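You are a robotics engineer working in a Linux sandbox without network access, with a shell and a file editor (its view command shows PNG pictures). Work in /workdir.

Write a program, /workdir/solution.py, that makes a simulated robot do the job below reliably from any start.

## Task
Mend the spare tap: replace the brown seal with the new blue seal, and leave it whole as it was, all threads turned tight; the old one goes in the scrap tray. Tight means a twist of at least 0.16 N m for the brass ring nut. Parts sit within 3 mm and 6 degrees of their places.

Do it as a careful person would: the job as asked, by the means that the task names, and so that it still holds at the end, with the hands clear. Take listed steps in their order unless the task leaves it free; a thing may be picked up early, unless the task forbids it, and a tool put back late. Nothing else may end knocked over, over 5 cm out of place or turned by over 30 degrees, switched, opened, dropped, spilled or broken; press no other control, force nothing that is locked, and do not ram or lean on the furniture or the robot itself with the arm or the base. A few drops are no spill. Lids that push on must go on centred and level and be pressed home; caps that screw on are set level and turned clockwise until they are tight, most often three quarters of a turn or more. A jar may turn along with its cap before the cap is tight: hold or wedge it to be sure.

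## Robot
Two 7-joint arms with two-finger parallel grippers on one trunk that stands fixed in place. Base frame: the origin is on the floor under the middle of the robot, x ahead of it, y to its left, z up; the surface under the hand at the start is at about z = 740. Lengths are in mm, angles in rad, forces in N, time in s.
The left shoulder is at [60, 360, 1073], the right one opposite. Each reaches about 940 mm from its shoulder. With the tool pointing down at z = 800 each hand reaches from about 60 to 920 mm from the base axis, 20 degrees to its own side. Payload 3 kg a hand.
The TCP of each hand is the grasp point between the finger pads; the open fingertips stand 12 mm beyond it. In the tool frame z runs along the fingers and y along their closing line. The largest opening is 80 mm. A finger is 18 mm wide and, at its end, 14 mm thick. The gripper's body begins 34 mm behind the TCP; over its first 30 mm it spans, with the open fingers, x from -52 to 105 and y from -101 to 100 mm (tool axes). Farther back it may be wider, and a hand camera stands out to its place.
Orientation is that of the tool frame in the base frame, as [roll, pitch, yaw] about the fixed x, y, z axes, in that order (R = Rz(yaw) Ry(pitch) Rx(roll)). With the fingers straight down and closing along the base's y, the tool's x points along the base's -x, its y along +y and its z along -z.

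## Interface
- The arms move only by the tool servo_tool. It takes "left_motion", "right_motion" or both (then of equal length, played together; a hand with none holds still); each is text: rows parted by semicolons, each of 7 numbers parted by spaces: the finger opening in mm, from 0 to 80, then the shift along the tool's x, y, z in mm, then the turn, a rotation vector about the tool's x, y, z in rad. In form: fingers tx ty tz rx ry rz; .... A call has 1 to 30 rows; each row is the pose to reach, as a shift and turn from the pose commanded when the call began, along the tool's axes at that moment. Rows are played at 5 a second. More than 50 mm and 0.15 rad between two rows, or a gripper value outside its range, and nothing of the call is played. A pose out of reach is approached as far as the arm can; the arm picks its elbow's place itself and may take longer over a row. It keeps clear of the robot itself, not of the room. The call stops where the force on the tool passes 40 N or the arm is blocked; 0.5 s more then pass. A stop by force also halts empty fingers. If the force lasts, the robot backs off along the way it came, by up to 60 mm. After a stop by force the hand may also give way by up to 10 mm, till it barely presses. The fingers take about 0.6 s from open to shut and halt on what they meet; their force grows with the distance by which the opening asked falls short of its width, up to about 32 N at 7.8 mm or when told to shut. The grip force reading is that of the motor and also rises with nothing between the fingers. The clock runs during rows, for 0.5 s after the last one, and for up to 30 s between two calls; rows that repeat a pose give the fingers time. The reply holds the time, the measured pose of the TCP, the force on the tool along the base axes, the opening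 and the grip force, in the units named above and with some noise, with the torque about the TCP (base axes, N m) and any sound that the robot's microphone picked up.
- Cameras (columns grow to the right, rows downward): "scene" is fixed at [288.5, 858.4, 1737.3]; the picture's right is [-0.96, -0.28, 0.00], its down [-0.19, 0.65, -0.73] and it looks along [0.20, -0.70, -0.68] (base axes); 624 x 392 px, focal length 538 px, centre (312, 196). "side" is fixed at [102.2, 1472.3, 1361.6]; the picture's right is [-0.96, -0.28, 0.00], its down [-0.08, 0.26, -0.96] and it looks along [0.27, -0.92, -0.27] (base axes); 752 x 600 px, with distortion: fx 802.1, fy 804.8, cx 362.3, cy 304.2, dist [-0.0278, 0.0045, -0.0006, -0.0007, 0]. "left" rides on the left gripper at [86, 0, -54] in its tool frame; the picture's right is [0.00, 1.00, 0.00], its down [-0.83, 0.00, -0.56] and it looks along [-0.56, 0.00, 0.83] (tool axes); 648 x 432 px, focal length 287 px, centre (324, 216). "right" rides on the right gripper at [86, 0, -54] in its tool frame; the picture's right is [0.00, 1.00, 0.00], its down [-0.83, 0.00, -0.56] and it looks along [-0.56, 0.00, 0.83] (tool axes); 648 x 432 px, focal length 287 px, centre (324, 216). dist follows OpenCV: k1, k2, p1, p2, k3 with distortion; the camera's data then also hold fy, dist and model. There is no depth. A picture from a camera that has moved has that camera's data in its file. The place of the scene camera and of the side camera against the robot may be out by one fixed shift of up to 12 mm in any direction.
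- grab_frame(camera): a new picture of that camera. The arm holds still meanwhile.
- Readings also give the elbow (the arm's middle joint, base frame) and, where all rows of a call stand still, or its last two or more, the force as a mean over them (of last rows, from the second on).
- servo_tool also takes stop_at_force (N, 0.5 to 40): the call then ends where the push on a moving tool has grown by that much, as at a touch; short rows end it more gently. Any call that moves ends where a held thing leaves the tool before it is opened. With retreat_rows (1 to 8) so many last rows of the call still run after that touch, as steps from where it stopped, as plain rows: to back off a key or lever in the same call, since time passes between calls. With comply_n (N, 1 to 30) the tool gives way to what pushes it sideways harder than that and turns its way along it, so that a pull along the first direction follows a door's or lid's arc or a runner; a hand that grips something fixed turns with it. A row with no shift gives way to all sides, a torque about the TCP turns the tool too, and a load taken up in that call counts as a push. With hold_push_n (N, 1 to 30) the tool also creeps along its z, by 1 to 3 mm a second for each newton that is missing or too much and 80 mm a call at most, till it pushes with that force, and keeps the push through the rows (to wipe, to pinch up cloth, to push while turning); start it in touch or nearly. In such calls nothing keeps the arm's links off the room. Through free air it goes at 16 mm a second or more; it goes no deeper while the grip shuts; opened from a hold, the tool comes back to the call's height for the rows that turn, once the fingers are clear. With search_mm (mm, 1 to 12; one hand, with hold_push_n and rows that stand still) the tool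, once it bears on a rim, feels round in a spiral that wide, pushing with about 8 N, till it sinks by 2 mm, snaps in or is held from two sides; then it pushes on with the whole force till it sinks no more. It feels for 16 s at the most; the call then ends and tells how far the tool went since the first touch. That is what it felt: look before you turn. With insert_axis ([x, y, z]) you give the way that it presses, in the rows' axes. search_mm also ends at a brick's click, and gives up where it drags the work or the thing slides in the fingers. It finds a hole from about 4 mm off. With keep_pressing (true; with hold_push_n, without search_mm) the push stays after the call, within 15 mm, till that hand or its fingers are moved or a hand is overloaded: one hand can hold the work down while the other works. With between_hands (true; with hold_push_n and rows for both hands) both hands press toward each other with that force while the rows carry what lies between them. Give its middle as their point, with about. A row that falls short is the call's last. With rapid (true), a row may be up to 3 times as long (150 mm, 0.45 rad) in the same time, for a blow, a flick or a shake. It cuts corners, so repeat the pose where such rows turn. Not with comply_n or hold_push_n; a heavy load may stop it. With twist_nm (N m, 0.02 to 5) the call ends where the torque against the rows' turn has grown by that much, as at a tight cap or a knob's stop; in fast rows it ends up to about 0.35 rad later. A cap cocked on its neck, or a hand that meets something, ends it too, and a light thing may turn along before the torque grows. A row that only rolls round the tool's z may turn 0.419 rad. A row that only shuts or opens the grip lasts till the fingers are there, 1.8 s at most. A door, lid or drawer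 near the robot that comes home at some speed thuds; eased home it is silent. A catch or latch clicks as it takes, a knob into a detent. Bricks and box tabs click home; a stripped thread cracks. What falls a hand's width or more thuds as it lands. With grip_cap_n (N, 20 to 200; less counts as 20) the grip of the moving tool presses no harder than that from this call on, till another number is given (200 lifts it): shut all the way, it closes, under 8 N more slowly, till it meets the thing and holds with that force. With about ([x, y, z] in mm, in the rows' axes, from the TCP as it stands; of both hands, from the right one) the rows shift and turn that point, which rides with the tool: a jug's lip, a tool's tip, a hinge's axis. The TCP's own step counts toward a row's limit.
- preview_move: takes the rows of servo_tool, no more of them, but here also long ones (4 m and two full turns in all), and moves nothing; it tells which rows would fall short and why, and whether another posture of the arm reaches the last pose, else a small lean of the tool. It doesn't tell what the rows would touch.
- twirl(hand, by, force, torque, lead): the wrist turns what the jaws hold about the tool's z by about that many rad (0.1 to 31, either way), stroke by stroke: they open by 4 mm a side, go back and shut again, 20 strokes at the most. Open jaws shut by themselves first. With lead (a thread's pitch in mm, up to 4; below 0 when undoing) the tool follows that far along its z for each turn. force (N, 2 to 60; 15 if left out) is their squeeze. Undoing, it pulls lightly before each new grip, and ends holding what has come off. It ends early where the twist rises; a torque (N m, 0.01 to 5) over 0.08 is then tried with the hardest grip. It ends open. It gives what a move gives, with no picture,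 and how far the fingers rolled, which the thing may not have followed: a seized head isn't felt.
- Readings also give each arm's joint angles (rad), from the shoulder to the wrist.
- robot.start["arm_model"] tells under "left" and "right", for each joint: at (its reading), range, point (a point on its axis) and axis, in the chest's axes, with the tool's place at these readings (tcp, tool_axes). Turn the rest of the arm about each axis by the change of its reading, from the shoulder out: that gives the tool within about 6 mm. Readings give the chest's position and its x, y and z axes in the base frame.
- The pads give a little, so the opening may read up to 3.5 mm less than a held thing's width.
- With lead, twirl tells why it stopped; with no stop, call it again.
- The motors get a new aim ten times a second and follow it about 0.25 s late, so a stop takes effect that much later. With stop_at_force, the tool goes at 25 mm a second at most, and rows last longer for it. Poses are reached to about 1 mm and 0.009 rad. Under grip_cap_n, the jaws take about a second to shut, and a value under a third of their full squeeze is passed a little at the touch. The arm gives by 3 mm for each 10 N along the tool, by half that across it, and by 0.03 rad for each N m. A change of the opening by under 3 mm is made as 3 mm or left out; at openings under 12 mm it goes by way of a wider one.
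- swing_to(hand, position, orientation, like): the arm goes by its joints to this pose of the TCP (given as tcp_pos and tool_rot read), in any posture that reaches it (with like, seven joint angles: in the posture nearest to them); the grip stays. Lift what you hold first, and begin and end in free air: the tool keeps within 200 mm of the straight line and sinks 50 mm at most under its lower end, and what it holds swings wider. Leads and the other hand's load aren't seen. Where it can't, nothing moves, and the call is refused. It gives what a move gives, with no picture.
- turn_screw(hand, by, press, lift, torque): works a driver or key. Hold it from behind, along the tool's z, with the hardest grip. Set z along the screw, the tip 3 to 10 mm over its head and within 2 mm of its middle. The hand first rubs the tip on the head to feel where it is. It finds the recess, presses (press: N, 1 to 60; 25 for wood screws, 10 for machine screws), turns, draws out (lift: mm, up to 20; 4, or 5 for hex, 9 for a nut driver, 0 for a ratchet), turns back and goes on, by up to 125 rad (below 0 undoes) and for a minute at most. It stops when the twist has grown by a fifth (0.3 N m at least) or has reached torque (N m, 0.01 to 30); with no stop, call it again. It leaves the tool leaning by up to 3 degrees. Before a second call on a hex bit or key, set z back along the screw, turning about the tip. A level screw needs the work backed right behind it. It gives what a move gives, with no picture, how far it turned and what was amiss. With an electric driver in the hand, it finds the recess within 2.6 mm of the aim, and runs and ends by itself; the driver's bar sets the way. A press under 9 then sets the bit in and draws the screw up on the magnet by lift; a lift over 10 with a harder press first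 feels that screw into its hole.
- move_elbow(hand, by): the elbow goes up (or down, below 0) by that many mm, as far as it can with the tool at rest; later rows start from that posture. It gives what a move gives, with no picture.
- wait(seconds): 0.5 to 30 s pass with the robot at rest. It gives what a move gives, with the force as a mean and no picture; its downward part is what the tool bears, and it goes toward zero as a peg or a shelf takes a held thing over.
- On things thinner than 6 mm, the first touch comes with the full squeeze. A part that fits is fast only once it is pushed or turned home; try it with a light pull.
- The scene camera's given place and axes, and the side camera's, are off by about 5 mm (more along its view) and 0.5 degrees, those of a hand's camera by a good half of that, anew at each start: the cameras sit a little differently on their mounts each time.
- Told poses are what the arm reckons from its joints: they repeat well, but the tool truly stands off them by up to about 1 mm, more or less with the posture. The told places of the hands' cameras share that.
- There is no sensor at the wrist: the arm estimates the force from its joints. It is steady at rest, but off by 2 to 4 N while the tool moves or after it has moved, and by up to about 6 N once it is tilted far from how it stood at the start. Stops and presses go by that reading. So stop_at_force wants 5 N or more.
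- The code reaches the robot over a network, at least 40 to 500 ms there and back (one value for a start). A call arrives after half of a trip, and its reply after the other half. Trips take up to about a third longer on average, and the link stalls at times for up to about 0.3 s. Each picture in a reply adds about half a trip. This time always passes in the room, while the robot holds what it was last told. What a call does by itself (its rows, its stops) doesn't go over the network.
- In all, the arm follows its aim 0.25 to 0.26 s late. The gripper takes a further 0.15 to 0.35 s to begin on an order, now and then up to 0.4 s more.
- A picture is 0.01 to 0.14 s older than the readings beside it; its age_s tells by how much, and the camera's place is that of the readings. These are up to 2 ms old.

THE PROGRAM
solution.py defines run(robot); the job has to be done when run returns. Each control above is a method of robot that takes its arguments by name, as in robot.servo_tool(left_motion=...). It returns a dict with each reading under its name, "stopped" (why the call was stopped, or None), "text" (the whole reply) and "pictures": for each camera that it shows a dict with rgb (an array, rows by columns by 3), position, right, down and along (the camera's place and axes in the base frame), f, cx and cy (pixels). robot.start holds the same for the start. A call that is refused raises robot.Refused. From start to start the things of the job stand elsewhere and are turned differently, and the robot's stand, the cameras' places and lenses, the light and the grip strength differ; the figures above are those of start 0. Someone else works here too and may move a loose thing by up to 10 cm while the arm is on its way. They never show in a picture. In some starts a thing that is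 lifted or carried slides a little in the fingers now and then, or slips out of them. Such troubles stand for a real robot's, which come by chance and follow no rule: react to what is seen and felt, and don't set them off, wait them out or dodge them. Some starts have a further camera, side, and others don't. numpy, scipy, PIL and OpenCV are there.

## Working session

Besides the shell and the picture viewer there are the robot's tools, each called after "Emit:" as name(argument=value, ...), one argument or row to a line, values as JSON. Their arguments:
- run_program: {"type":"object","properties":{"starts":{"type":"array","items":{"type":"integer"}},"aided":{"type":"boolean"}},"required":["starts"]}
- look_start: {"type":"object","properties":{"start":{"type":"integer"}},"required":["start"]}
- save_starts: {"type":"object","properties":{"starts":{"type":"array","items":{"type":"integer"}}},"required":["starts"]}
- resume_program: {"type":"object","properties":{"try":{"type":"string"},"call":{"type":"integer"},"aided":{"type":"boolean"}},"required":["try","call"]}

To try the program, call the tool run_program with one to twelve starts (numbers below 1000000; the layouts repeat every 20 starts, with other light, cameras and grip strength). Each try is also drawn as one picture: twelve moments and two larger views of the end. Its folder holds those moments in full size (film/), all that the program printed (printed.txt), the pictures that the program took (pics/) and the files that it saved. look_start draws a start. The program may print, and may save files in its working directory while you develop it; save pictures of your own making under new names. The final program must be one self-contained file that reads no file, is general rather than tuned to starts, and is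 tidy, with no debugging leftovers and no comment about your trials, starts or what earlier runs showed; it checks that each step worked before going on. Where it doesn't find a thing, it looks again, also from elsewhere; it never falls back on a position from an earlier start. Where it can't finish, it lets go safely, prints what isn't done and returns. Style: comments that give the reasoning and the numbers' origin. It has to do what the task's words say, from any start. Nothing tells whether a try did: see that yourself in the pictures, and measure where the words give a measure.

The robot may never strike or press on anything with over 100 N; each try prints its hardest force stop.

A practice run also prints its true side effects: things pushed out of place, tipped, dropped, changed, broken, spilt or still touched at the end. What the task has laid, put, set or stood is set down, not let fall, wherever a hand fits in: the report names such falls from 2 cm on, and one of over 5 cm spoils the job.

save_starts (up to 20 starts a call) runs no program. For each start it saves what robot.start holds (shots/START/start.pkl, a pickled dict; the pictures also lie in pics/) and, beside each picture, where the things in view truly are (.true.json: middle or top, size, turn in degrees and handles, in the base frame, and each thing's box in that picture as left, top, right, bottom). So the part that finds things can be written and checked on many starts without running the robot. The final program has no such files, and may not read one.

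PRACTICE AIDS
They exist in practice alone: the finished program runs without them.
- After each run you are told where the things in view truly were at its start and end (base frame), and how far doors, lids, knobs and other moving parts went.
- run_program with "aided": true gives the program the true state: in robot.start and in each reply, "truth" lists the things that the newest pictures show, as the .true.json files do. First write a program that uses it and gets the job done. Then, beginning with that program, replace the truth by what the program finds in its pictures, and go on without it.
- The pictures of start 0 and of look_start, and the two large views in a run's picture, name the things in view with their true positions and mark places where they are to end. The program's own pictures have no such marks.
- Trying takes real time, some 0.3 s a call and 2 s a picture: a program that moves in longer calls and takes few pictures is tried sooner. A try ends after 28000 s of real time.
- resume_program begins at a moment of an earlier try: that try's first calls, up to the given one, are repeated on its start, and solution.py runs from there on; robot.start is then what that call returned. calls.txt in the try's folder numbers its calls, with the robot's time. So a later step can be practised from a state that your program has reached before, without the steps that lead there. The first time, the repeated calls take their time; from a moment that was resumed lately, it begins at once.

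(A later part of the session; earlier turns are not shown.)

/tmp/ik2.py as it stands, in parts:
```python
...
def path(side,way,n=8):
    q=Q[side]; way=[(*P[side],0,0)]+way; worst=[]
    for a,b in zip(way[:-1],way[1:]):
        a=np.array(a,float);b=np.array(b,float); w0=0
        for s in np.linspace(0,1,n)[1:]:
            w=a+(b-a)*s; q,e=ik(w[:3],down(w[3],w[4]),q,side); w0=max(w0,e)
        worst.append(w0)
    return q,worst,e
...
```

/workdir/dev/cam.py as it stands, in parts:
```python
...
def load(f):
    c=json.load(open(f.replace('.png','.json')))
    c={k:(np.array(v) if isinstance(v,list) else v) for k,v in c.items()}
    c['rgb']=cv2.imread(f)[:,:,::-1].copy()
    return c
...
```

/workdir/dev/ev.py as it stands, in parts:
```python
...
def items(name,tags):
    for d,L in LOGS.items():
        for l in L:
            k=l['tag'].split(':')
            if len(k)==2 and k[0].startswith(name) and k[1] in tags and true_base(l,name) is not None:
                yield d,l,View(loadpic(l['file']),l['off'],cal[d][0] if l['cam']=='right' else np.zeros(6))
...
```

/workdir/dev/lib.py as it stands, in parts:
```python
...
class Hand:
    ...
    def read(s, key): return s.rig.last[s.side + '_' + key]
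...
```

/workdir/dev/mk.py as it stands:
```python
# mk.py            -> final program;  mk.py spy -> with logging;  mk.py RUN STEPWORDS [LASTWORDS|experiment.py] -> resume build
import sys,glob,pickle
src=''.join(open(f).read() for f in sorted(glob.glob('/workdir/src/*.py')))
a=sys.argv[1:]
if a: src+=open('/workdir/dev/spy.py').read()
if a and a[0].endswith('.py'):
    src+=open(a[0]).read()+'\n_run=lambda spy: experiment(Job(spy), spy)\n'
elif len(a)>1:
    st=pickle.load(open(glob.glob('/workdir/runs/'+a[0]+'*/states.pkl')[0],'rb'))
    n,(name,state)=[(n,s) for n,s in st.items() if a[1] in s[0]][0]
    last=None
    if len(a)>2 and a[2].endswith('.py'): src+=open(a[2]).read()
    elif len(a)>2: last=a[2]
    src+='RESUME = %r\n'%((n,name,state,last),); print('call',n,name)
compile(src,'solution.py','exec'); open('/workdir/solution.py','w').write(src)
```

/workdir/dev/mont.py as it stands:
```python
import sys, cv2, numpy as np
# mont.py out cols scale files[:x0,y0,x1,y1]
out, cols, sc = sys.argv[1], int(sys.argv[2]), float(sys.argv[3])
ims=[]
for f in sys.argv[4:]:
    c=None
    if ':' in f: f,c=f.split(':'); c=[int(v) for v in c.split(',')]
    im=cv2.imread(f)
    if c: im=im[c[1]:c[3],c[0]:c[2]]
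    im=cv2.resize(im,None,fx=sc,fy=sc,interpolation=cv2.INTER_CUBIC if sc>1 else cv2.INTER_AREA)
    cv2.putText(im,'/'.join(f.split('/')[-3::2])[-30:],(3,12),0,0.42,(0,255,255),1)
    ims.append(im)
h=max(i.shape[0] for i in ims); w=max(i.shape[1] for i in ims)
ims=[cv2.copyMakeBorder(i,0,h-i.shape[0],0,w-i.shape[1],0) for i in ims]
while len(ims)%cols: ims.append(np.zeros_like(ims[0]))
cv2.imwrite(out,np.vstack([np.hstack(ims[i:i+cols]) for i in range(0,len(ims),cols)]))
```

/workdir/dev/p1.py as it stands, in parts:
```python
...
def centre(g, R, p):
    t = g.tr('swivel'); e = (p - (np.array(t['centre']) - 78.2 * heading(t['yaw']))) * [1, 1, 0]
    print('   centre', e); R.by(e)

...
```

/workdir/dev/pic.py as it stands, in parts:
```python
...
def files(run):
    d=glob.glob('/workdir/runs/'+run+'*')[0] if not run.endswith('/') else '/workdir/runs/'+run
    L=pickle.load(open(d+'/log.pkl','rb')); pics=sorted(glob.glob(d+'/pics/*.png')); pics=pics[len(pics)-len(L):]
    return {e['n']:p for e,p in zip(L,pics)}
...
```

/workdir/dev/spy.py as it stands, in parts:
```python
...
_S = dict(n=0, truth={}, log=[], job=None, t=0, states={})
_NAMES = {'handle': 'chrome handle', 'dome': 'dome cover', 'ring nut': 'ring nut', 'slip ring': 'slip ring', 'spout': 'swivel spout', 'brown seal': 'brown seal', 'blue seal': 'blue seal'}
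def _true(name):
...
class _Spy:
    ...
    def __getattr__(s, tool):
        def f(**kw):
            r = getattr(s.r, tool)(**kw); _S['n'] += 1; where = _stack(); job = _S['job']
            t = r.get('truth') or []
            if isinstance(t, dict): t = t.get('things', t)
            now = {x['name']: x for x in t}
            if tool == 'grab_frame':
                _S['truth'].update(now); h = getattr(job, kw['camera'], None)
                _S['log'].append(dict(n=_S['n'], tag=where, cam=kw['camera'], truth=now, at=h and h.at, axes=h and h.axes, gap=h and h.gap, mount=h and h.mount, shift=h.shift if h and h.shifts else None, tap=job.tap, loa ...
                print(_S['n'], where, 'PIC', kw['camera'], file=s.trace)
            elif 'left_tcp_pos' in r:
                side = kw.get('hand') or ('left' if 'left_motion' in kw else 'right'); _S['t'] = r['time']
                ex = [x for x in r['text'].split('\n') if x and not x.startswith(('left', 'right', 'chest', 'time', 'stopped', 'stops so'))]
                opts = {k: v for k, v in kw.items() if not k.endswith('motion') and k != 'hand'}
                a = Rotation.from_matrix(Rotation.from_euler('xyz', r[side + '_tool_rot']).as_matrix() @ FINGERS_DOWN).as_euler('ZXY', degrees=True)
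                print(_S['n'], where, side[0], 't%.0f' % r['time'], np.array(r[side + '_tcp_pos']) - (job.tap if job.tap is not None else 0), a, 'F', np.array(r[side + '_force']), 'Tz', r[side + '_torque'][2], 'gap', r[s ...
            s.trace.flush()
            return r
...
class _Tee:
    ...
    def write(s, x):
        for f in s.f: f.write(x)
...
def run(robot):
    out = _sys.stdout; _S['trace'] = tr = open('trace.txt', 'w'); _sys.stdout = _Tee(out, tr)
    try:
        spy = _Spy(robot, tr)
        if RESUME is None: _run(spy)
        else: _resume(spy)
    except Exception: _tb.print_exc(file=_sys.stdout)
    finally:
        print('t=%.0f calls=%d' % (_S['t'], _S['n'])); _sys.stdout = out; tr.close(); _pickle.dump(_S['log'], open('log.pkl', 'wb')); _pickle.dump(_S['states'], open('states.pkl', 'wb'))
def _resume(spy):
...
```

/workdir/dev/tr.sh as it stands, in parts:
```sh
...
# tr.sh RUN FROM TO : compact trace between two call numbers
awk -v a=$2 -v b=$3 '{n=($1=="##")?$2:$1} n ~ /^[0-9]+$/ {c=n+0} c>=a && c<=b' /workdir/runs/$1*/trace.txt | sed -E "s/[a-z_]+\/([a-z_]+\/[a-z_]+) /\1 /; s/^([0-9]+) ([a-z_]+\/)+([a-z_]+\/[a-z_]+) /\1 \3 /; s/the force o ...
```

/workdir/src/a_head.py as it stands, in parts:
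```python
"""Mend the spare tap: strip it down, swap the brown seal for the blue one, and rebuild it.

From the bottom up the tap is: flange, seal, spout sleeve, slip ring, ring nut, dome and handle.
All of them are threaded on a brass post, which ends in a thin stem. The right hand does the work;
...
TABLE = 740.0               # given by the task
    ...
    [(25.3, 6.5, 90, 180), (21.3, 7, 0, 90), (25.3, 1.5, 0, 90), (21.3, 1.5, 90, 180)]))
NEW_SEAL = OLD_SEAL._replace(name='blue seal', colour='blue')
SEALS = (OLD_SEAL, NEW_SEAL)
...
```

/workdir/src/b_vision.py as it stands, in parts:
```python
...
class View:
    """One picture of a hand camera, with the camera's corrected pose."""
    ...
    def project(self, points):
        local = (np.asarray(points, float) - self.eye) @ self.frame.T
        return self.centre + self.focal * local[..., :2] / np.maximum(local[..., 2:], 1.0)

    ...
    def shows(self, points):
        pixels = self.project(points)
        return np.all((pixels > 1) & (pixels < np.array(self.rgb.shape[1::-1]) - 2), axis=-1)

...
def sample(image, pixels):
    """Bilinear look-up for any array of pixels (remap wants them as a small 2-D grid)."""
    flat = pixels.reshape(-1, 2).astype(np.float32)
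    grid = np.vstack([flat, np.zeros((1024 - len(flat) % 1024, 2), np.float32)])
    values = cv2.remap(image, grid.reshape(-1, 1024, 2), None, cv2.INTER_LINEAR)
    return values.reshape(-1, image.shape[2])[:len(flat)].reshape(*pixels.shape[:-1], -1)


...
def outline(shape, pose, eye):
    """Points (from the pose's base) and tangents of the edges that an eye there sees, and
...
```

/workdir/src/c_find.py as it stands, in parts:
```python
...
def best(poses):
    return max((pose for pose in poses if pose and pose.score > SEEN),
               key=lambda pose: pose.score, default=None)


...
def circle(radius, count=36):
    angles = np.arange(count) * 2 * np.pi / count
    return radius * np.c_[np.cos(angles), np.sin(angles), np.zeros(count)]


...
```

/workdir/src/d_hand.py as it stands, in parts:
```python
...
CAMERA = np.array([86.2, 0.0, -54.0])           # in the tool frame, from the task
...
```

```bash
cd /workdir && for s in 1 2; do echo == $s; grep -B2 "^Trying" runs/048_start$s/trace.txt | sed -E "s/ +/ /g; s/\[ /[/g; s/ Tz [-0-9.]+//" | cut -c1-230 | awk '!/^--/' | (head -6; echo ...; grep -B2 "dome: the right\|nut: the right\|spout: the right" | head -12); done; grep -n "dome rests" -B30 runs/048_start1/trace.txt | sed -E "s/ +/ /g; s/\[ /[/g; s/ Tz [-0-9.]+//" | cut -c1-150 | head -24
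```

```text
== 1
31 <lambda>/experiment/step/<lambda>/drop/travel r t54 [-120.9 -380.3 945.5] [176.9 0.1 0.1] F [-0.9 0.7 -1.2] gap 37.7 
32 <lambda>/experiment/step/<lambda>/drop/travel r t56 [-120.6 -380.9 942.8] [176.7 0.1 1.4] F [-1.1 1.3 -3.2] gap 37.7 r2 the arm was blocked (forearm on something outside); the commanded p ['the right forearm leant on something,
Trying to handle: the right hand met something on its way.
47 <lambda>/experiment/step/<lambda>/drop/travel r t84 [-120. -379.6 945.4] [170.8 0. -0.2] F [-0.1 2.5 -1.1] gap 37.7 
48 <lambda>/experiment/step/<lambda>/drop/travel r t87 [-120.2 -380. 892.6] [170.9 0.3 45.7] F [-1.7 2.3 -0.4] gap 37.7 r11 the arm was blocked (forearm on something outside); the commanded ['the right forearm leant on something, 
Trying to handle: the right hand met something on its way.
...
== 2
31 <lambda>/experiment/step/<lambda>/drop/travel r t53 [-120.1 -379.9 944.6] [-169.8 0.3 -0.1] F [0.9 -0.6 0.2] gap 37.5 
32 <lambda>/experiment/step/<lambda>/drop/travel r t58 [-120.2 -381.1 853.5] [-169.3 -0.3 75. ] F [-0.3 2.5 1.8] gap 37.5 
Trying to handle: the right hand cannot reach its goal.
33 <lambda>/experiment/step/let_go/set_down/rise r t60 [-120.6 -380.5 945.7] [-169.4 -0.3 74.9] F [0. 1.4 -0.3] gap 37.5 
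34 <lambda>/experiment/step/let_go/set_down/travel r t61 [-124.9 -371.5 946.5] [175.6 -0.2 74.8] F [-0.4 0.7 1.1] gap 37.5 
Trying to handle: the right hand cannot reach its goal.
...
98-87 <lambda>/experiment/step/one/lay/_cl/check_load/view PIC right
99- load dome moved [0. 0. 0.] axis [0.1 0.3] head -55.6 score 0.81 base z 928.7 ERR [-0.8 0.3 -0.3] true tilt 0 yaw -146.0
100-88 <lambda>/experiment/step/one/lay/carry/travel r t158 [-170.4 -209.2 781.1] [89.8 0.2 0.2] F [-0.4 1.4 -2. ] gap 55.4 ['hardest press of base, t
101-89 <lambda>/experiment/step/one/lay/lower/feel r t161 [-170.1 -209.3 756.6] [89.8 0.2 0.2] F [-3. -0.2 0.7] gap 55.4 {'stop_at_force': 6} r10 the 
102-90 <lambda>/experiment/step/one/lay/release/fingers r t163 [-170.1 -209.3 756.6] [89.8 0.2 0.2] F [-2.9 -0.1 0.7] gap 76.6 ['hardest press of base
103-91 <lambda>/experiment/step/one/lay/release/rise r t166 [-169.8 -209. 944.3] [89.8 0.2 0.2] F [0.1 0.1 -0.5] gap 76.6 ['hardest press of base, tru
104-92 <lambda>/experiment/step/one/turn/travel r t169 [-167.1 -209.9 944. ] [179.9 0. 0.2] F [-1.4 2. -0.4] gap 76.6 ['hardest press of base, trunk o
105-93 <lambda>/experiment/step/one/turn/travel r t171 [-166.7 -210.1 802. ] [179.7 0.2 -30. ] F [-1.7 1.2 -0.6] gap 76.6 ['hardest press of base, tru
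106-94 <lambda>/experiment/step/one/turn/view PIC right
107-95 <lambda>/experiment/step/one/turn/feel r t175 [-167.1 -210.1 757. ] [179.7 0.2 -30. ] F [-1.8 1.6 0.3] gap 76.6 {'stop_at_force': 8} ['hardest 
108-96 <lambda>/experiment/step/one/turn/fingers r t177 [-167.1 -210.1 756.9] [179.7 0.2 -30. ] F [-1.9 1.7 0.7] gap 55.4 ['hardest press of base, tru
109-feel -0.19615242270663202 gap 55.4
110-97 <lambda>/experiment/step/one/turn r t179 [-167.2 -210.2 801.3] [179.8 0.2 -29.9] F [-1. 0.3 -1.1] gap 55.4 ['hardest press of base, trunk or ar
111-98 <lambda>/experiment/step/one/turn/travel r t183 [-174.9 -211.6 797.8] [179.9 -0.3 56.2] F [-1.7 1.6 -1.3] gap 55.4 ['hardest press of base, tru
112-99 <lambda>/experiment/step/one/turn/feel r t186 [-174. -209.6 772.2] [180. -0.2 56.1] F [-2.7 3.1 0.3] gap 55.4 {'stop_at_force': 6} r10 the forc
113-down to 32.200000000000045 centre 28.971437825228236 stopped in row 10 (right hand): the force on the tool changed by as much as was asked; the co
114-100 <lambda>/experiment/step/one/turn/fingers r t187 [-174.1 -209.8 772.2] [180. -0.2 56.1] F [-3.1 3.3 1. ] gap 76.3 ['hardest press of base, tru
115-101 <lambda>/experiment/step/one/turn r t189 [-174.8 -210.2 821.9] [180. -0.2 56. ] F [-2.5 2.8 -1.2] gap 76.3 ['hardest press of base, trunk or a
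116-102 <lambda>/experiment/step/one/turn/rise r t191 [-174.1 -209.5 945.7] [179.9 -0.2 56. ] F [-2. 3. -0.8] gap 76.3 ['hardest press of base, trunk 
117-103 <lambda>/experiment/step/one/turn/travel r t195 [-174.7 -209.9 944.1] [-179.9 -0.3 0.1] F [0.1 0.4 -1.2] gap 76.3 ['hardest press of base, tru
118-104 <lambda>/experiment/step/one/shots/look_down/rise r t196 [-174.4 -209.8 945.6] [-179.9 -0.2 0.2] F [-0.8 1. -1.7] gap 76.3 ['hardest press of 
119-105 <lambda>/experiment/step/one/shots/look_down/travel r t201 [-191.4 -225.3 984.9] [21.3 0. 19.4] F [-0.7 0.6 -1.3] gap 76.3 ['hardest press of 
120-106 <lambda>/experiment/step/one/shots/look_down/travel r t202 [-193.3 -227.6 990.5] [-0.1 0.1 22.1] F [-1.4 -0.7 -2.9] gap 76.3 ['hardest press o
121-107 <lambda>/experiment/step/one/shots/look_down/view PIC right
```

```bash
cd /workdir && grep -n "blocked" runs/048_start1/trace.txt | cut -c1-520 | head -5
```

```text
34:32 <lambda>/experiment/step/<lambda>/drop/travel r t56 [-120.6 -380.9  942.8] [176.7   0.1   1.4] F [-1.1  1.3 -3.2] Tz -0.02 gap 37.7  r2 the arm was blocked (forearm on something outside); the commanded p ['the right forearm leant on something, up to 21 N']
52:48 <lambda>/experiment/step/<lambda>/drop/travel r t87 [-120.2 -380.   892.6] [170.9   0.3  45.7] F [-1.7  2.3 -0.4] Tz -0.01 gap 37.7  r11 the arm was blocked (forearm on something outside); the commanded  ['the right forearm leant on something, up to 29 N']
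69:63 <lambda>/experiment/step/<lambda>/drop/travel r t115 [-141.4 -339.2  945.4] [121.2   0.4   0.6] F [-2.5  1.  -2.6] Tz 0.02 gap 37.7  r6 the arm was blocked (forearm on something outside); the commanded p ['the right forearm leant on something, up to 68 N', 'hardest press of base, trunk or arm so far: 65 N']
71:64 <lambda>/experiment/step/let_go/set_down/travel r t116 [-142.2 -338.9  944.9] [120.4   0.4   0.5] F [-1.6  0.2 -3.3] Tz -0.01 gap 37.7  r2 the arm was blocked; the commanded pose is now the measured one ['the right forearm leant on something, up to 39 N', 'hardest press of base, trunk or arm so far: 65 N']
88:79 <lambda>/experiment/step/<lambda>/drop/travel r t141 [-137.4 -343.9  945.6] [130.4  -0.1   0. ] F [-1.3  1.8 -1.4] Tz -0.03 gap 37.7  r7 the arm was blocked (forearm on something outside); the commanded p ['the right forearm leant on something, up to 11 N', 'hardest press of base, trunk or arm so far: 65 N']
```

View /workdir/runs/048_start1/film.png

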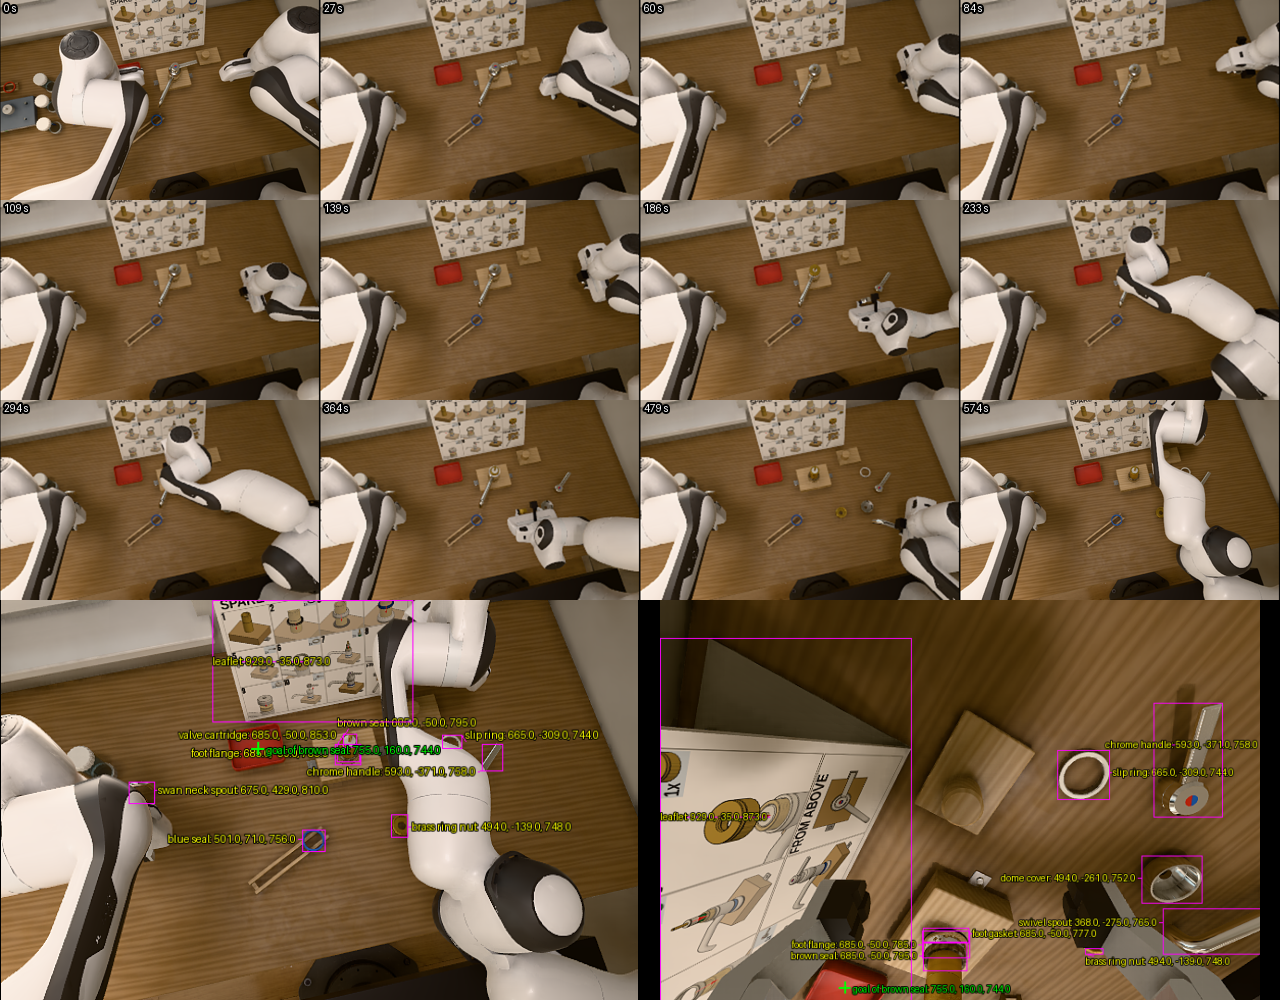

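```bash
cd /workdir && python - <<'E'
p='dev/spy.py'; s=open(p).read()
s=s.replace("'gap', r[side + '_finger_gap'], opts","'gap', r[side + '_finger_gap'], 'E%d,%d,%d' % tuple(r[side + '_elbow']), opts")
s=s.replace("'stopped', 'stops so'))]","'stopped', 'stops so', 'hardest press'))]")
s=s.replace("_S['t'] = r['time']","_S['t'] = r['time']; _S.setdefault('q', []).append((_S['n'], side, r[side + '_joint angles'], r[side + '_elbow'], r[side + '_tcp_pos'], r[side + '_tool_rot']))")
s=s.replace("_pickle.dump(_S['states']","_pickle.dump(_S.get('q'), open('q.pkl', 'wb')); _pickle.dump(_S['states']")
open(p,'w').write(s)
E
python dev/mont.py /tmp/m.png 3 0.8 shots/{0,1,2,5,9,13}/pics/*scene.png; ls shots/0/pics; python - <<'E'
import pickle
for s in (0,1,2,5,9,13):
    S=pickle.load(open(f'/workdir/shots/{s}/start.pkl','rb'))
    print(s,S['chest position'],S['right_elbow'],S['pictures'].keys())
print(S['arm_model']['right'])
E
```

```text
000_left.json
000_left.png
000_left.true.json
000_right.json
000_right.png
000_right.true.json
000_scene.json
000_scene.png
000_scene.true.json
000_side.json
000_side.png
000_side.true.json
0 [-0.1, -0.2, 1073.1] [140.0, -337.0, 1389.0] dict_keys(['scene', 'right', 'left', 'side'])
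1 [0.0, 0.0, 1073.1] [67.1, -348.0, 1398.9] dict_keys(['scene', 'right', 'left', 'side'])
2 [0.0, 0.1, 1073.0] [61.0, -352.8, 1400.0] dict_keys(['scene', 'right', 'left', 'side'])
5 [-0.1, -0.0, 1073.1] [63.9, -354.1, 1399.0] dict_keys(['scene', 'right', 'left', 'side'])
9 [0.0, -0.0, 1072.9] [23.1, -357.1, 1396.9] dict_keys(['scene', 'right', 'left', 'side'])
13 [-0.0, 0.1, 1073.2] [-2.0, -359.0, 1393.9] dict_keys(['scene', 'right', 'left', 'side'])
{'at': [0.14242, -0.4407, 0.12113, 2.2972, 0.05393, 1.28177, 0.23544], 'range': [[-2.86234, 2.86234], [-1.72788, 1.72788], [-2.86234, 2.86234], [0.10472, 3.03687], [-2.86234, 2.86234], [-0.57596, 3.12414], [-3.64774, 2.07694]], 'point': [[60.0, -360.0, 0.0], [60.0, -360.0, 0.0], [-73.4, -379.1, 285.8], [-1.5, -358.7, 320.7], [378.1, -262.6, 290.6], [378.1, -262.6, 290.6], [463.7, -241.9, 183.7]], 'axis': [[0.0, 0.0, 1.0], [-0.1419, 0.9899, 0.0], [-0.4223, -0.0605, 0.9044], [-0.2491, 0.9671, -0.0516], [0.932, 0.2249, -0.2841], [-0.2346, 0.9721, 0.0001], [0.0009, 0.0003, -1.0]], 'slides': [False, False, False, False, False, False, False], 'tcp': [463.8, -241.9, 83.7], 'tool_axes': [[-1.0, -0.0013, -0.0009], [-0.0013, 1.0, 0.0003], [0.0009, 0.0003, -1.0]]}
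```

View /tmp/m.png

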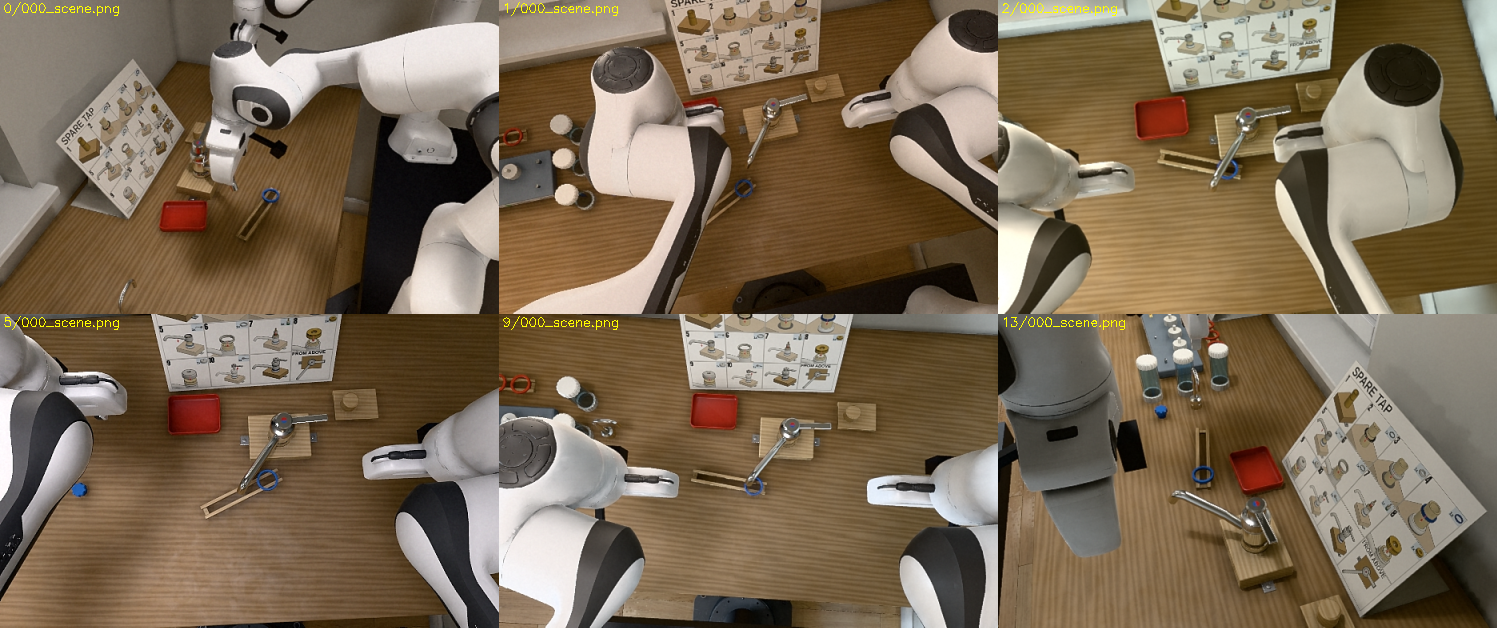

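```bash
cd /workdir && cat > dev/lab.py <<'E'
# helpers for offline work on logged runs
import sys, glob, pickle, json, time
import numpy as np, cv2
sys.path.insert(0,'/workdir/dev')
exec(''.join(open(f).read() for f in sorted(glob.glob('/workdir/src/*.py'))))
np.set_printoptions(precision=1, suppress=True, linewidth=200)
NAMES = {'handle': 'chrome handle', 'dome': 'dome cover', 'ring nut': 'ring nut', 'slip ring': 'slip ring', 'spout': 'swivel spout', 'brown seal': 'brown seal', 'blue seal': 'blue seal'}
def load(run):
    d='/workdir/runs/'+run
    L=pickle.load(open(d+'/log.pkl','rb')); pics=sorted(glob.glob(d+'/pics/*.png')); pics=pics[len(pics)-len(L):]
    for e,p in zip(L,pics): e['file']=p; e['run']=run
    return L
def view_of(e):
    j=json.load(open(e['file'][:-4]+'.json')); j=j.get('camera',j) if isinstance(j.get('camera'),dict) else j
    j['rgb']=cv2.imread(e['file'])[:,:,::-1]
    shift=e['shift'] if e['shift'] is not None else np.array(j['position'])-e['at']-e['axes']@CAMERA
    return View(j,shift,e['mount'])
def truth(e,name):
    t=[v for k,v in e['truth'].items() if NAMES.get(name,name) in k]
    return t[0] if t else None
def draw(v,shape,p,size=150,sc=2,text=''):
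    P,T,_=outline(shape,p,v.eye); px=v.project(p.base+P); c=np.clip(px.mean(0),-50,[700,480]).astype(int)
    im=cv2.resize(np.pad(v.rgb[:,:,::-1],((300,300),(300,300),(0,0)))[c[1]+300-size//2:c[1]+300+size//2,c[0]+300-size//2:c[0]+300+size//2].astype(np.uint8),None,fx=sc,fy=sc,interpolation=cv2.INTER_CUBIC)
    for q in px: cv2.circle(im,tuple(np.round((q-c+size//2+0.5)*sc-0.5).astype(int).tolist()),1,(0,255,0),-1)
    cv2.putText(im,text,(3,12),0,0.42,(0,255,255),1)
    return im
def crop(v,point,size=150,sc=2,text=''):
    c=np.clip(v.project(point),-50,[700,480]).astype(int)
    im=cv2.resize(np.pad(v.rgb[:,:,::-1],((300,300),(300,300),(0,0)))[c[1]+300-size//2:c[1]+300+size//2,c[0]+300-size//2:c[0]+300+size//2].astype(np.uint8),None,fx=sc,fy=sc,interpolation=cv2.INTER_CUBIC)
    cv2.putText(im,text,(3,12),0,0.42,(0,255,255),1)
    return im
def sheet(ims,n=5,f='/tmp/m.png'):
    ims=list(ims)
    while len(ims)%n: ims.append(ims[0]*0)
    cv2.imwrite(f,np.vstack([np.hstack(ims[i:i+n]) for i in range(0,len(ims),n)]))
def ortho(views,centre,half=(420,760),sc=0.8):
    xs=np.arange(half[0],-half[0],-1/sc); ys=np.arange(half[1],-half[1],-1/sc)
    P=np.stack([*np.meshgrid(xs+centre[0],ys+centre[1],indexing='ij'),np.full((len(xs),len(ys)),TABLE)],-1)
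    out=np.zeros(P.shape,np.float32); best=np.full(P.shape[:2],1e9)
    for v in views:
        px=v.project(P); ok=v.shows(P)&(px[...,1]<290); d=np.linalg.norm(P-v.eye,axis=-1)
        m=ok&(d<best); out[m]=sample(v.rgb,px)[m]; best[m]=d[m]
    im=out[:,:,::-1].astype(np.uint8).copy()
    for y in range(-700,701,100):
        u=int((half[1]-y)*sc); cv2.line(im,(u,0),(u,8),(0,255,255)); cv2.putText(im,str(y),(u-12,20),0,0.35,(0,255,255),1)
    for x in range(-400,401,100):
        u=int((half[0]-x)*sc); cv2.line(im,(0,u),(8,u),(0,255,255)); cv2.putText(im,str(x),(10,u+4),0,0.35,(0,255,255),1)
    return im
E
python - <<'E'
exec(open('/workdir/dev/lab.py').read())
ims=[]
for run in ('048_start1','048_start2'):
    L=load(run); tap=L[-1]['tap']; print(tap)
    V=[view_of(e) for e in L if 'look_down' in e['tag'] or e['n']<4][:60]
    ims.append(ortho(V,tap+[-50,-150,0],half=(420,640),sc=0.7))
cv2.imwrite('/tmp/m.png',np.vstack(ims))
E
```

```text
[685.5 -50.1   0. ]
[ 684.6 -200.5    0. ]
```

View /tmp/m.png

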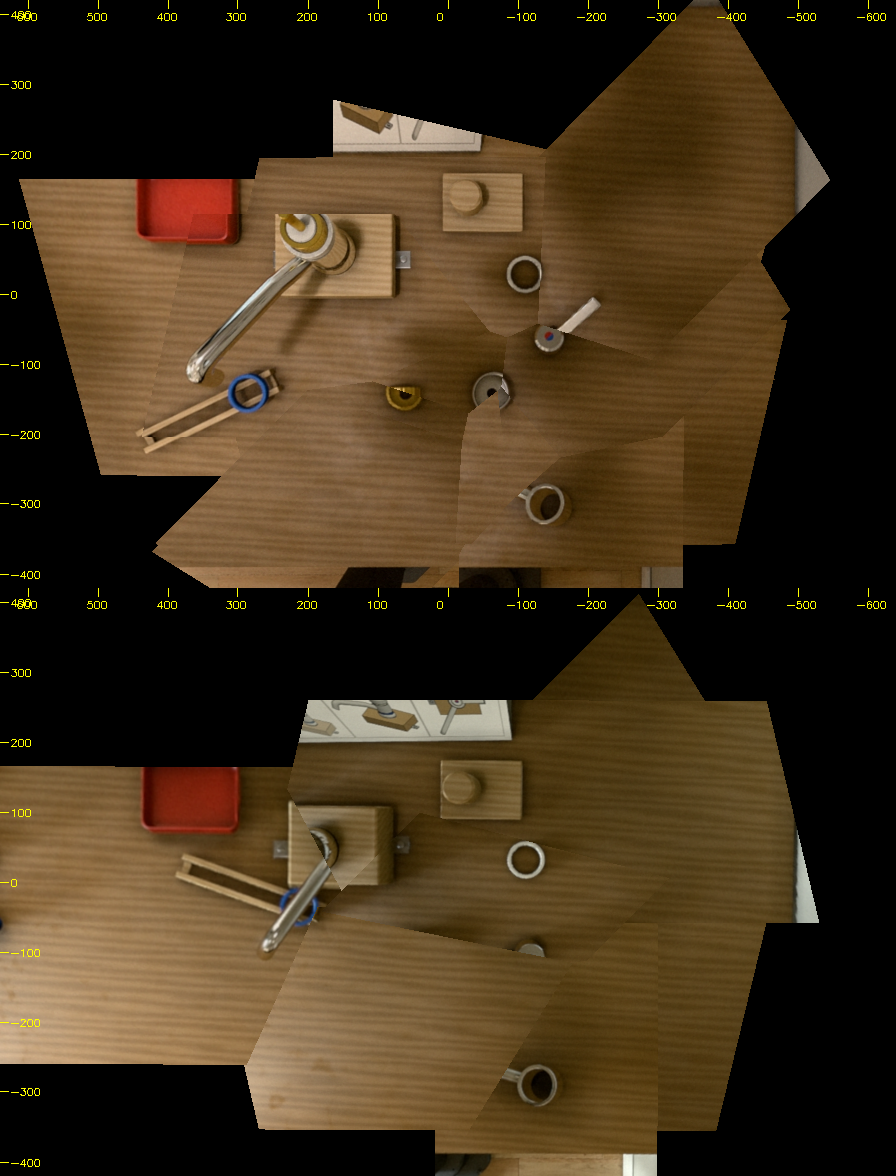

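```bash
cd /workdir && python - <<'E'
import json,glob
for s in range(20):
    T={}
    for f in glob.glob(f'shots/{s}/pics/*.true.json'):
        j=json.load(open(f)); j=j.get('things',j) if isinstance(j,dict) else j
        for t in j: T[t['name']]=t
    c=lambda n:(T[n].get('centre') or T[n].get('top'))[:2] if n in T else None
    tap=c('dome cover') or c('foot flange') or c('brown seal')
    rel=lambda n:[c(n)[0]-tap[0],c(n)[1]-tap[1]] if c(n) else None
    print(s,tap,'blue',rel('blue seal'),'rest',rel('ring rest'),T['ring rest']['yaw'] if 'ring rest' in T else None,'tray',rel('scrap'))
E
python dev/mk.py spy
```

```text
0 [685.0, 0.0] blue [-226.0, 18.0] rest [-209.0, 86.0] -104.0 tray [-5.0, 161.0]
1 [685.0, -50.0] blue [-184.0, 121.0] rest [-215.0, 184.0] -64.0 tray [70.0, 210.0]
2 [685.0, -200.0] blue [-83.0, 61.0] rest [-60.0, 127.0] -109.0 tray [70.0, 210.0]
3 [685.0, 0.0] blue [-226.0, 88.0] rest [-217.0, 158.0] -97.0 tray [70.0, 210.0]
4 [685.0, -100.0] blue [-100.0, 122.0] rest [-114.0, 191.0] -78.0 tray [70.0, 210.0]
5 [685.0, -100.0] blue [-106.0, 35.0] rest None None tray [70.0, 210.0]
6 [735.0, -50.0] blue [-117.0, 181.0] rest [-126.0, 251.0] -83.0 tray [70.0, 210.0]
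7 [685.0, -100.0] blue [-52.0, 213.0] rest [-60.0, 283.0] -83.0 tray [70.0, 210.0]
8 [735.0, -200.0] blue [-135.0, 211.0] rest None None tray [70.0, 210.0]
9 [685.0, -100.0] blue [-139.0, 85.0] rest [-130.0, 154.0] -97.0 tray [70.0, 210.0]
10 [735.0, -50.0] blue [-199.0, 146.0] rest [-204.0, 216.0] -87.0 tray [70.0, 210.0]
11 [735.0, -200.0] blue [-188.0, 52.0] rest [-184.0, 122.0] -93.0 tray [70.0, 210.0]
12 [685.0, -100.0] blue [-144.0, 182.0] rest [-132.0, 251.0] -100.0 tray [70.0, 210.0]
13 [685.0, -100.0] blue [-55.0, 227.0] rest [-40.0, 296.0] -103.0 tray [70.0, 210.0]
14 [685.0, -100.0] blue [-154.0, 43.0] rest [-163.0, 112.0] -83.0 tray [70.0, 210.0]
15 [685.0, -100.0] blue [-202.0, 30.0] rest None None tray [70.0, 210.0]
16 [685.0, -150.0] blue [-184.0, 134.0] rest [-205.0, 201.0] -73.0 tray [70.0, 210.0]
17 [685.0, -100.0] blue [-192.0, 106.0] rest [-151.0, 162.0] -126.0 tray [70.0, 210.0]
18 [735.0, -100.0] blue [-149.0, 59.0] rest [-110.0, 117.0] -124.0 tray [70.0, 210.0]
19 [685.0, -100.0] blue [-121.0, 67.0] rest [-98.0, 133.0] -109.0 tray [70.0, 210.0]
```

Emit:
run_program(
  starts=[3,20],
  aided=true,
)

```text
start 3: the program ran to its end; ended at 613 s after 280 calls; force stops 0; side effects: none; picture: runs/049_start3/film.png
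truly, at the start (base frame, mm): foot gasket middle [685.0, 0.0, 777.0], turned -90.0 degrees; foot flange middle [685.0, 0.0, 785.0], turned -90.0 degrees; blue seal middle [459.0, 88.0, 756.0], turned -97.0 degrees; swivel spout middle [621.0, 45.0, 839.0], turned 145.0 degrees; slip ring middle [685.0, 0.0, 840.0], turned -90.0 degrees; dome cover middle [685.0, 0.0, 856.0], turned -90.0 degrees; chrome handle middle [685.0, -37.0, 887.0], turned -90.0 degrees; brown seal middle [685.0, 0.0, 795.0], turned -90.0 degrees; scrap top [755.0, 210.0, 744.0], turned -90.0 degrees; ring rest middle [468.0, 158.0, 746.0], turned -97.0 degrees; blue knob middle [575.0, 490.0, 753.0], turned -90.0 degrees; clear housing middle [565.0, 580.0, 804.0], turned -90.0 degrees; swan neck spout middle [675.0, 479.0, 810.0], turned -90.0 degrees; clear housing middle [665.0, 580.0, 804.0], turned -90.0 degrees; scrap tray middle [755.0, 210.0, 751.0], turned -90.0 degrees
truly, at the end (base frame, mm): foot gasket middle [685.0, 0.0, 777.0], turned -90.0 degrees; foot flange middle [685.0, 0.0, 785.0], turned -90.0 degrees; blue seal middle [685.0, 0.0, 795.0], turned 83.0 degrees; swivel spout middle [621.0, 45.0, 839.0], turned 145.0 degrees; slip ring middle [685.0, 0.0, 839.0], turned 166.0 degrees; dome cover middle [685.0, 0.0, 856.0], turned -90.0 degrees; chrome handle middle [686.0, -37.0, 887.0], turned -89.0 degrees; brown seal middle [756.0, 211.0, 748.0], turned -86.0 degrees; scrap top [755.0, 210.0, 744.0], turned -90.0 degrees; leaflet middle [924.0, -56.0, 873.0], turned -92.0 degrees; scrap tray middle [755.0, 210.0, 751.0], turned -90.0 degrees; ring rest middle [462.0, 159.0, 746.0], turned -87.0 degrees; clear housing middle [565.0, 580.0, 804.0], turned -90.0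 degrees; blue knob middle [575.0, 490.0, 753.0], turned -90.0 degrees; swan neck spout middle [675.0, 479.0, 810.0], turned -90.0 degrees; clear housing middle [665.0, 580.0, 804.0], turned -90.0 degrees
   brown seal: [-0.4  1.9  0.6] 0.0 0.71
Trying to put on the blue seal: the fingers closed to 33, which is not the blue seal.
   blue seal: [0. 0. 0.] 0.0 0.42
   spout: [0. 0. 0.] 0.0 0.62
   slip ring: [0.8 0.8 3.2] 2.4 0.59
   ring nut: [0. 0. 0.] 0.0 0.68
   dome: [0. 0. 0.] 0.0 0.57
   handle: [0. 0. 0.] 0.0 0.73
The tap is mended.
t=613 calls=280

start 20: the program ran to its end; ended at 601 s after 262 calls; force stops 0; side effects: none; picture: runs/049_start20/film.png
truly, at the start (base frame, mm): foot gasket middle [685.0, 0.0, 777.0], turned -90.0 degrees; foot flange middle [685.0, 0.0, 785.0], turned -90.0 degrees; blue seal middle [459.0, 18.0, 756.0], turned -104.0 degrees; swivel spout middle [621.0, 45.0, 839.0], turned 145.0 degrees; slip ring middle [685.0, 1.0, 840.0], turned -90.0 degrees; dome cover middle [685.0, 0.0, 856.0], turned -90.0 degrees; chrome handle middle [685.0, -37.0, 887.0], turned -90.0 degrees; brown seal middle [685.0, 0.0, 795.0], turned -90.0 degrees; scrap top [680.0, 161.0, 744.0], turned 17.0 degrees; scrap tray middle [680.0, 161.0, 751.0], turned 17.0 degrees; blue knob middle [575.0, 490.0, 753.0], turned -90.0 degrees; ring rest middle [476.0, 86.0, 746.0], turned -104.0 degrees; swan neck spout middle [675.0, 480.0, 810.0], turned -90.0 degrees; clear housing middle [565.0, 580.0, 804.0], turned -90.0 degrees; clear housing middle [665.0, 580.0, 804.0], turned -90.0 degrees
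truly, at the end (base frame, mm): foot gasket middle [685.0, 0.0, 777.0], turned -90.0 degrees; foot flange middle [685.0, 0.0, 785.0], turned -90.0 degrees; blue seal middle [685.0, 0.0, 795.0], turned 77.0 degrees; swivel spout middle [622.0, 47.0, 839.0], turned 143.0 degrees; slip ring middle [685.0, 0.0, 839.0], turned -109.0 degrees; dome cover middle [685.0, 0.0, 856.0], turned -90.0 degrees; chrome handle middle [685.0, -37.0, 887.0], turned -90.0 degrees; brown seal middle [683.0, 166.0, 748.0], turned -91.0 degrees; scrap top [680.0, 161.0, 744.0], turned 17.0 degrees; scrap tray middle [680.0, 161.0, 751.0], turned 17.0 degrees; leaflet middle [929.0, 0.0, 873.0], turned -90.0 degrees; ring rest middle [476.0, 87.0, 746.0], turned -104.0 degrees; clear housing middle [565.0, 580.0, 804.0], turned -90.0 degrees; blue knob middle [575.0, 490.0, 753.0], turned -90.0 degrees; swan neck spout middle [675.0, 480.0, 810.0], turned -90.0 degrees; clear housing middle [665.0, 580.0, 804.0], turned -90.0 degrees
   brown seal: [0. 0. 0.] 0.0 0.46
   blue seal: [0. 0. 0.] 0.0 0.42
   spout: [0. 0. 0.] 0.0 0.61
   slip ring: [-0.6  1.2  0.8] 0.2 0.44
   ring nut: [0. 0. 0.] 0.0 0.61
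   dome: [0. 0. 0.] 0.0 0.70
   handle: [0. 0. 0.] 0.0 0.78
The tap is mended.
t=600 calls=262
```

```bash
cd /workdir && grep -B9 -A16 "closed to 33" runs/049_start3/trace.txt | sed -E "s/[a-z_]+\/([a-z_]+\/[a-z_]+) /\1 /; s/ +/ /g; s/\[ /[/g; s/ Tz [-0-9.]+//" | cut -c1-170; python - <<'E'
import pickle,numpy as np
for r in ('049_start3','049_start20'):
    Q=pickle.load(open(f'/workdir/runs/{r}/q.pkl','rb'))
    R=[q for q in Q if q[1]=='right']
    E=np.array([q[3] for q in R]); k=E[:,1].argmin()
    print(r,'elbow y min',E[:,1].min(),'z min',E[:,2].min(),R[k])
    print(' '.join('%d:%d'%(q[0],q[3][1]) for q in R[::3]))
    J=np.array([q[2] for q in R]); print(J.min(0),J.max(0))
E
```

```text
159 put_on_new_seal/fetch/look_down/travel r t320 [-150.6 49.5 991.4] [0.2 0.1 21.8] F [-0.6 -1.1 -0.9] gap 77.8 E277,-275,1302 
160 put_on_new_seal/fetch/look_down/view PIC right
161 put_on_new_seal/pick_up/travel r t324 [-226.4 89.8 944.9] [90.2 -0.3 -0.2] F [1.1 -0.1 0.1] gap 69.8 E246,-292,1332 
162 put_on_new_seal/pick_up/travel r t325 [-226.8 90.7 816. ] [90. -0.2 -0.2] F [0.6 -0.1 0.4] gap 69.8 E297,-262,1274 
163 put_on_new_seal/pick_up/view PIC right
164 put_on_new_seal/pick_up/travel r t327 [-227.5 97.5 778.3] [90. -0.3 -0.2] F [0.6 0.1 0.7] gap 69.8 E310,-249,1250 
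165 put_on_new_seal/fetch/grasp/feel r t329 [-226.6 98. 754.1] [90.1 -0.3 -0.3] F [1.2 1. 0.2] gap 69.8 E316,-241,1236 {'stop_at_force': 8} 
166 put_on_new_seal/fetch/grasp/fingers r t331 [-227.2 97.8 754.5] [90. -0.3 -0.3] F [1.2 1.2 0.2] gap 33.2 E315,-240,1236 
167 put_on_new_seal/fetch/grasp/fingers r t332 [-227.2 97.8 754.5] [90. -0.3 -0.3] F [1.1 1.1 0.2] gap 69.2 E315,-240,1236 
Trying to put on the blue seal: the fingers closed to 33, which is not the blue seal.
168 let_go/rise r t335 [-227.5 97.6 945.1] [90. -0.3 -0.3] F [2. 0.1 1.1] gap 69.2 E246,-287,1330 
169 put_on_new_seal/fetch/look_down/travel r t338 [-226.4 88.9 990.4] [0.1 0.3 21.8] F [-0.5 0.3 0.3] gap 78.2 E248,-271,1324 
170 put_on_new_seal/fetch/look_down/view PIC right
171 put_on_new_seal/pick_up/travel r t342 [-224.1 87.8 945.5] [90.4 -0.2 -0.2] F [1.2 -0.2 1.1] gap 69.2 E244,-290,1334 
172 put_on_new_seal/pick_up/travel r t344 [-223.8 88.9 804. ] [90.2 -0.1 -0.2] F [0.4 -0.1 -1.1] gap 69.2 E303,-262,1268 
173 put_on_new_seal/pick_up/view PIC right
174 put_on_new_seal/pick_up/travel r t345 [-226.3 87.5 790.1] [90.1 -0.1 -0.2] F [0.9 1.5 0. ] gap 69.2 E307,-257,1260 
175 put_on_new_seal/fetch/grasp/feel r t347 [-226.1 87.9 766.2] [90.2 -0.1 -0.2] F [1.5 0.5 -0.3] gap 69.2 E313,-250,1247 {'stop_at_force': 8} 
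176 put_on_new_seal/fetch/grasp/fingers r t350 [-226.2 87.9 766.4] [90.2 -0.1 -0.2] F [1.7 0.5 0.3] gap 22.8 E313,-250,1247 
177 put_on_new_seal/pick_up/rise r t352 [-226.6 86.5 945.3] [90.1 -0.1 -0.2] F [1.1 0.1 -0.6] gap 22.8 E243,-294,1334 
178 put_on_new_seal/travel r t357 [-27.2 10.5 944.9] [-67.8 0.2 0.3] F [1.1 1.5 0.5] gap 22.8 E287,-258,1285 
179 put_on_new_seal/travel r t358 [1. -1. 945.2] [-89.7 0.2 0.2] F [1.7 -0.2 0.6] gap 22.8 E282,-227,1272 
180 carry/travel r t359 [-0.6 -0.1 901.1] [-89.7 0.2 0.2] F [1. -0.2 0.4] gap 22.8 E290,-220,1258 
181 lower/feel r t362 [-0.6 0.2 881.9] [-89.7 0.2 0.2] F [0.1 -0.4 0. ] gap 48.8 E290,-211,1250 {'stop_at_force': 6} 
182 put_on_new_seal r t363 [-0.6 0.2 882. ] [-89.7 0.2 0.2] F [0.1 -0.3 0. ] gap 49.5 E290,-211,1250 
183 put_on_new_seal/thread_on/check_load/view PIC right
049_start3 elbow y min -399.1 z min 1194.0 (121, 'right', [-0.319, 0.822, 0.66, 1.676, -0.611, 0.906, -2.902], [338.0, -399.1, 1241.0], [706.6, -199.6, 833.4], [-3.138, 0.038, 0.356])
2:-300 8:-278 13:-264 18:-301 24:-358 27:-270 30:-274 34:-379 37:-283 40:-277 43:-342 47:-351 50:-279 53:-303 56:-303 59:-200 62:-303 65:-301 68:-200 71:-302 74:-302 77:-200 80:-302 83:-302 86:-199 89:-302 92:-305 96:-329 99:-287 102:-281 105:-320 109:-299 113:-273 116:-274 119:-397 124:-398 128:-397 131:-345 162:-262 166:-240 169:-271 174:-257 177:-294 180:-220 184:-211 187:-207 191:-357 194:-344 197:-346 201:-394 205:-393 208:-392 213:-279 217:-272 221:-306 225:-294 229:-285 232:-287 237:-331 240:-333 244:-281 247:-242 252:-334 255:-341 259:-266 262:-263 266:-364 270:-364 274:-260 277:-259
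[-0.389 -0.021 -0.175  1.269 -0.752  0.253 -3.033] [0.66  0.97  0.887 2.456 1.145 1.651 2.068]
049_start20 elbow y min -395.1 z min 1191.1 (186, 'right', [-0.291, 0.815, 0.606, 1.714, -0.616, 0.81, -2.882], [338.0, -395.1, 1240.0], [705.6, -200.8, 816.9], [3.136, 0.0, 0.346])
2:-300 8:-280 13:-263 18:-301 24:-356 27:-268 30:-272 34:-378 37:-282 40:-275 43:-341 47:-348 50:-278 53:-302 56:-301 59:-199 62:-301 65:-301 68:-200 71:-301 74:-300 77:-200 80:-303 83:-303 86:-199 89:-302 92:-306 96:-328 99:-287 102:-281 105:-320 109:-298 113:-272 116:-272 119:-391 124:-391 128:-390 156:-271 161:-283 164:-308 167:-218 171:-207 174:-204 177:-351 180:-352 184:-393 188:-393 191:-394 196:-282 200:-275 204:-308 208:-297 212:-285 215:-281 219:-336 223:-327 227:-286 230:-230 234:-335 238:-327 242:-264 245:-262 249:-363 253:-362 257:-259 260:-257
[-0.375 -0.024 -0.173  1.241 -0.707  0.25  -3.037] [0.66  0.984 0.86  2.464 1.096 1.649 2.073]
```

```bash
cd /workdir && grep -B3 "Trying to dome: the right\|Trying to ring nut: the right\|Trying to spout: the right" runs/048_start2/trace.txt | sed -E "s/^([0-9]+) ([<>a-z_]+\/)+([a-z_]+\/[a-z_]+) /\1 \3 /; s/ +/ /g; s/\[ /[/g; s/ Tz [-0-9.]+//" | cut -c1-260 | awk '!/^--/' | sed -n '1,4p;17,20p;33,40p'; grep -B3 "Trying to spout: the right" runs/048_start1/trace.txt | sed -E "s/^([0-9]+) ([<>a-z_]+\/)+([a-z_]+\/[a-z_]+) /\1 \3 /; s/ +/ /g; s/\[ /[/g; s/ Tz [-0-9.]+//" | cut -c1-260
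```

```text
feel 8.203847577293345 gap 56.1
55 one/turn r t95 [-166.8 -210.6 810.5] [179.8 0.2 -29.8] F [0.3 0.5 -0.3] gap 56.1 
56 turn/travel r t100 [-182.5 -211. 801.9] [-179.8 -0.3 51.3] F [0.1 0.5 1. ] gap 56.1 
Trying to dome: the right hand cannot reach its goal.
feel -0.10000000000002274 gap 49.5
320 one/turn r t560 [-186.9 -100.8 801.8] [-180. 0.1 -29.9] F [0.8 0. 0.9] gap 49.5 
321 turn/travel r t564 [-196.9 -99.8 799.1] [-179.6 0. 50.8] F [-1.8 0.1 1. ] gap 49.5 
Trying to ring nut: the right hand cannot reach its goal.
511 look_down/travel r t873 [-308.9 -240.7 989.8] [89.9 -0.1 22.1] F [-1.1 -1. 2.1] gap 75.7 
512 look_down/view PIC right
513 look_down/travel r t874 [-352.6 -212.3 990.3] [114. 0. 22.] F [0.2 0.3 0.8] gap 75.7 
Trying to spout: the right hand cannot reach its goal.
239 look_down/travel r t489 [-368.7 -272.7 990.5] [89.8 -0.3 21.9] F [-0.5 0.2 -0.9] gap 75.7 ['hardest press of base, trunk or arm so far: 65 N']
240 look_down/view PIC right
241 look_down/travel r t491 [-386.6 -250.9 990.9] [118.7 0.3 22.2] F [-0.9 1.4 -0.7] gap 75.7 ['hardest press of base, trunk or arm so far: 65 N']
Trying to spout: the right hand cannot reach its goal.
```

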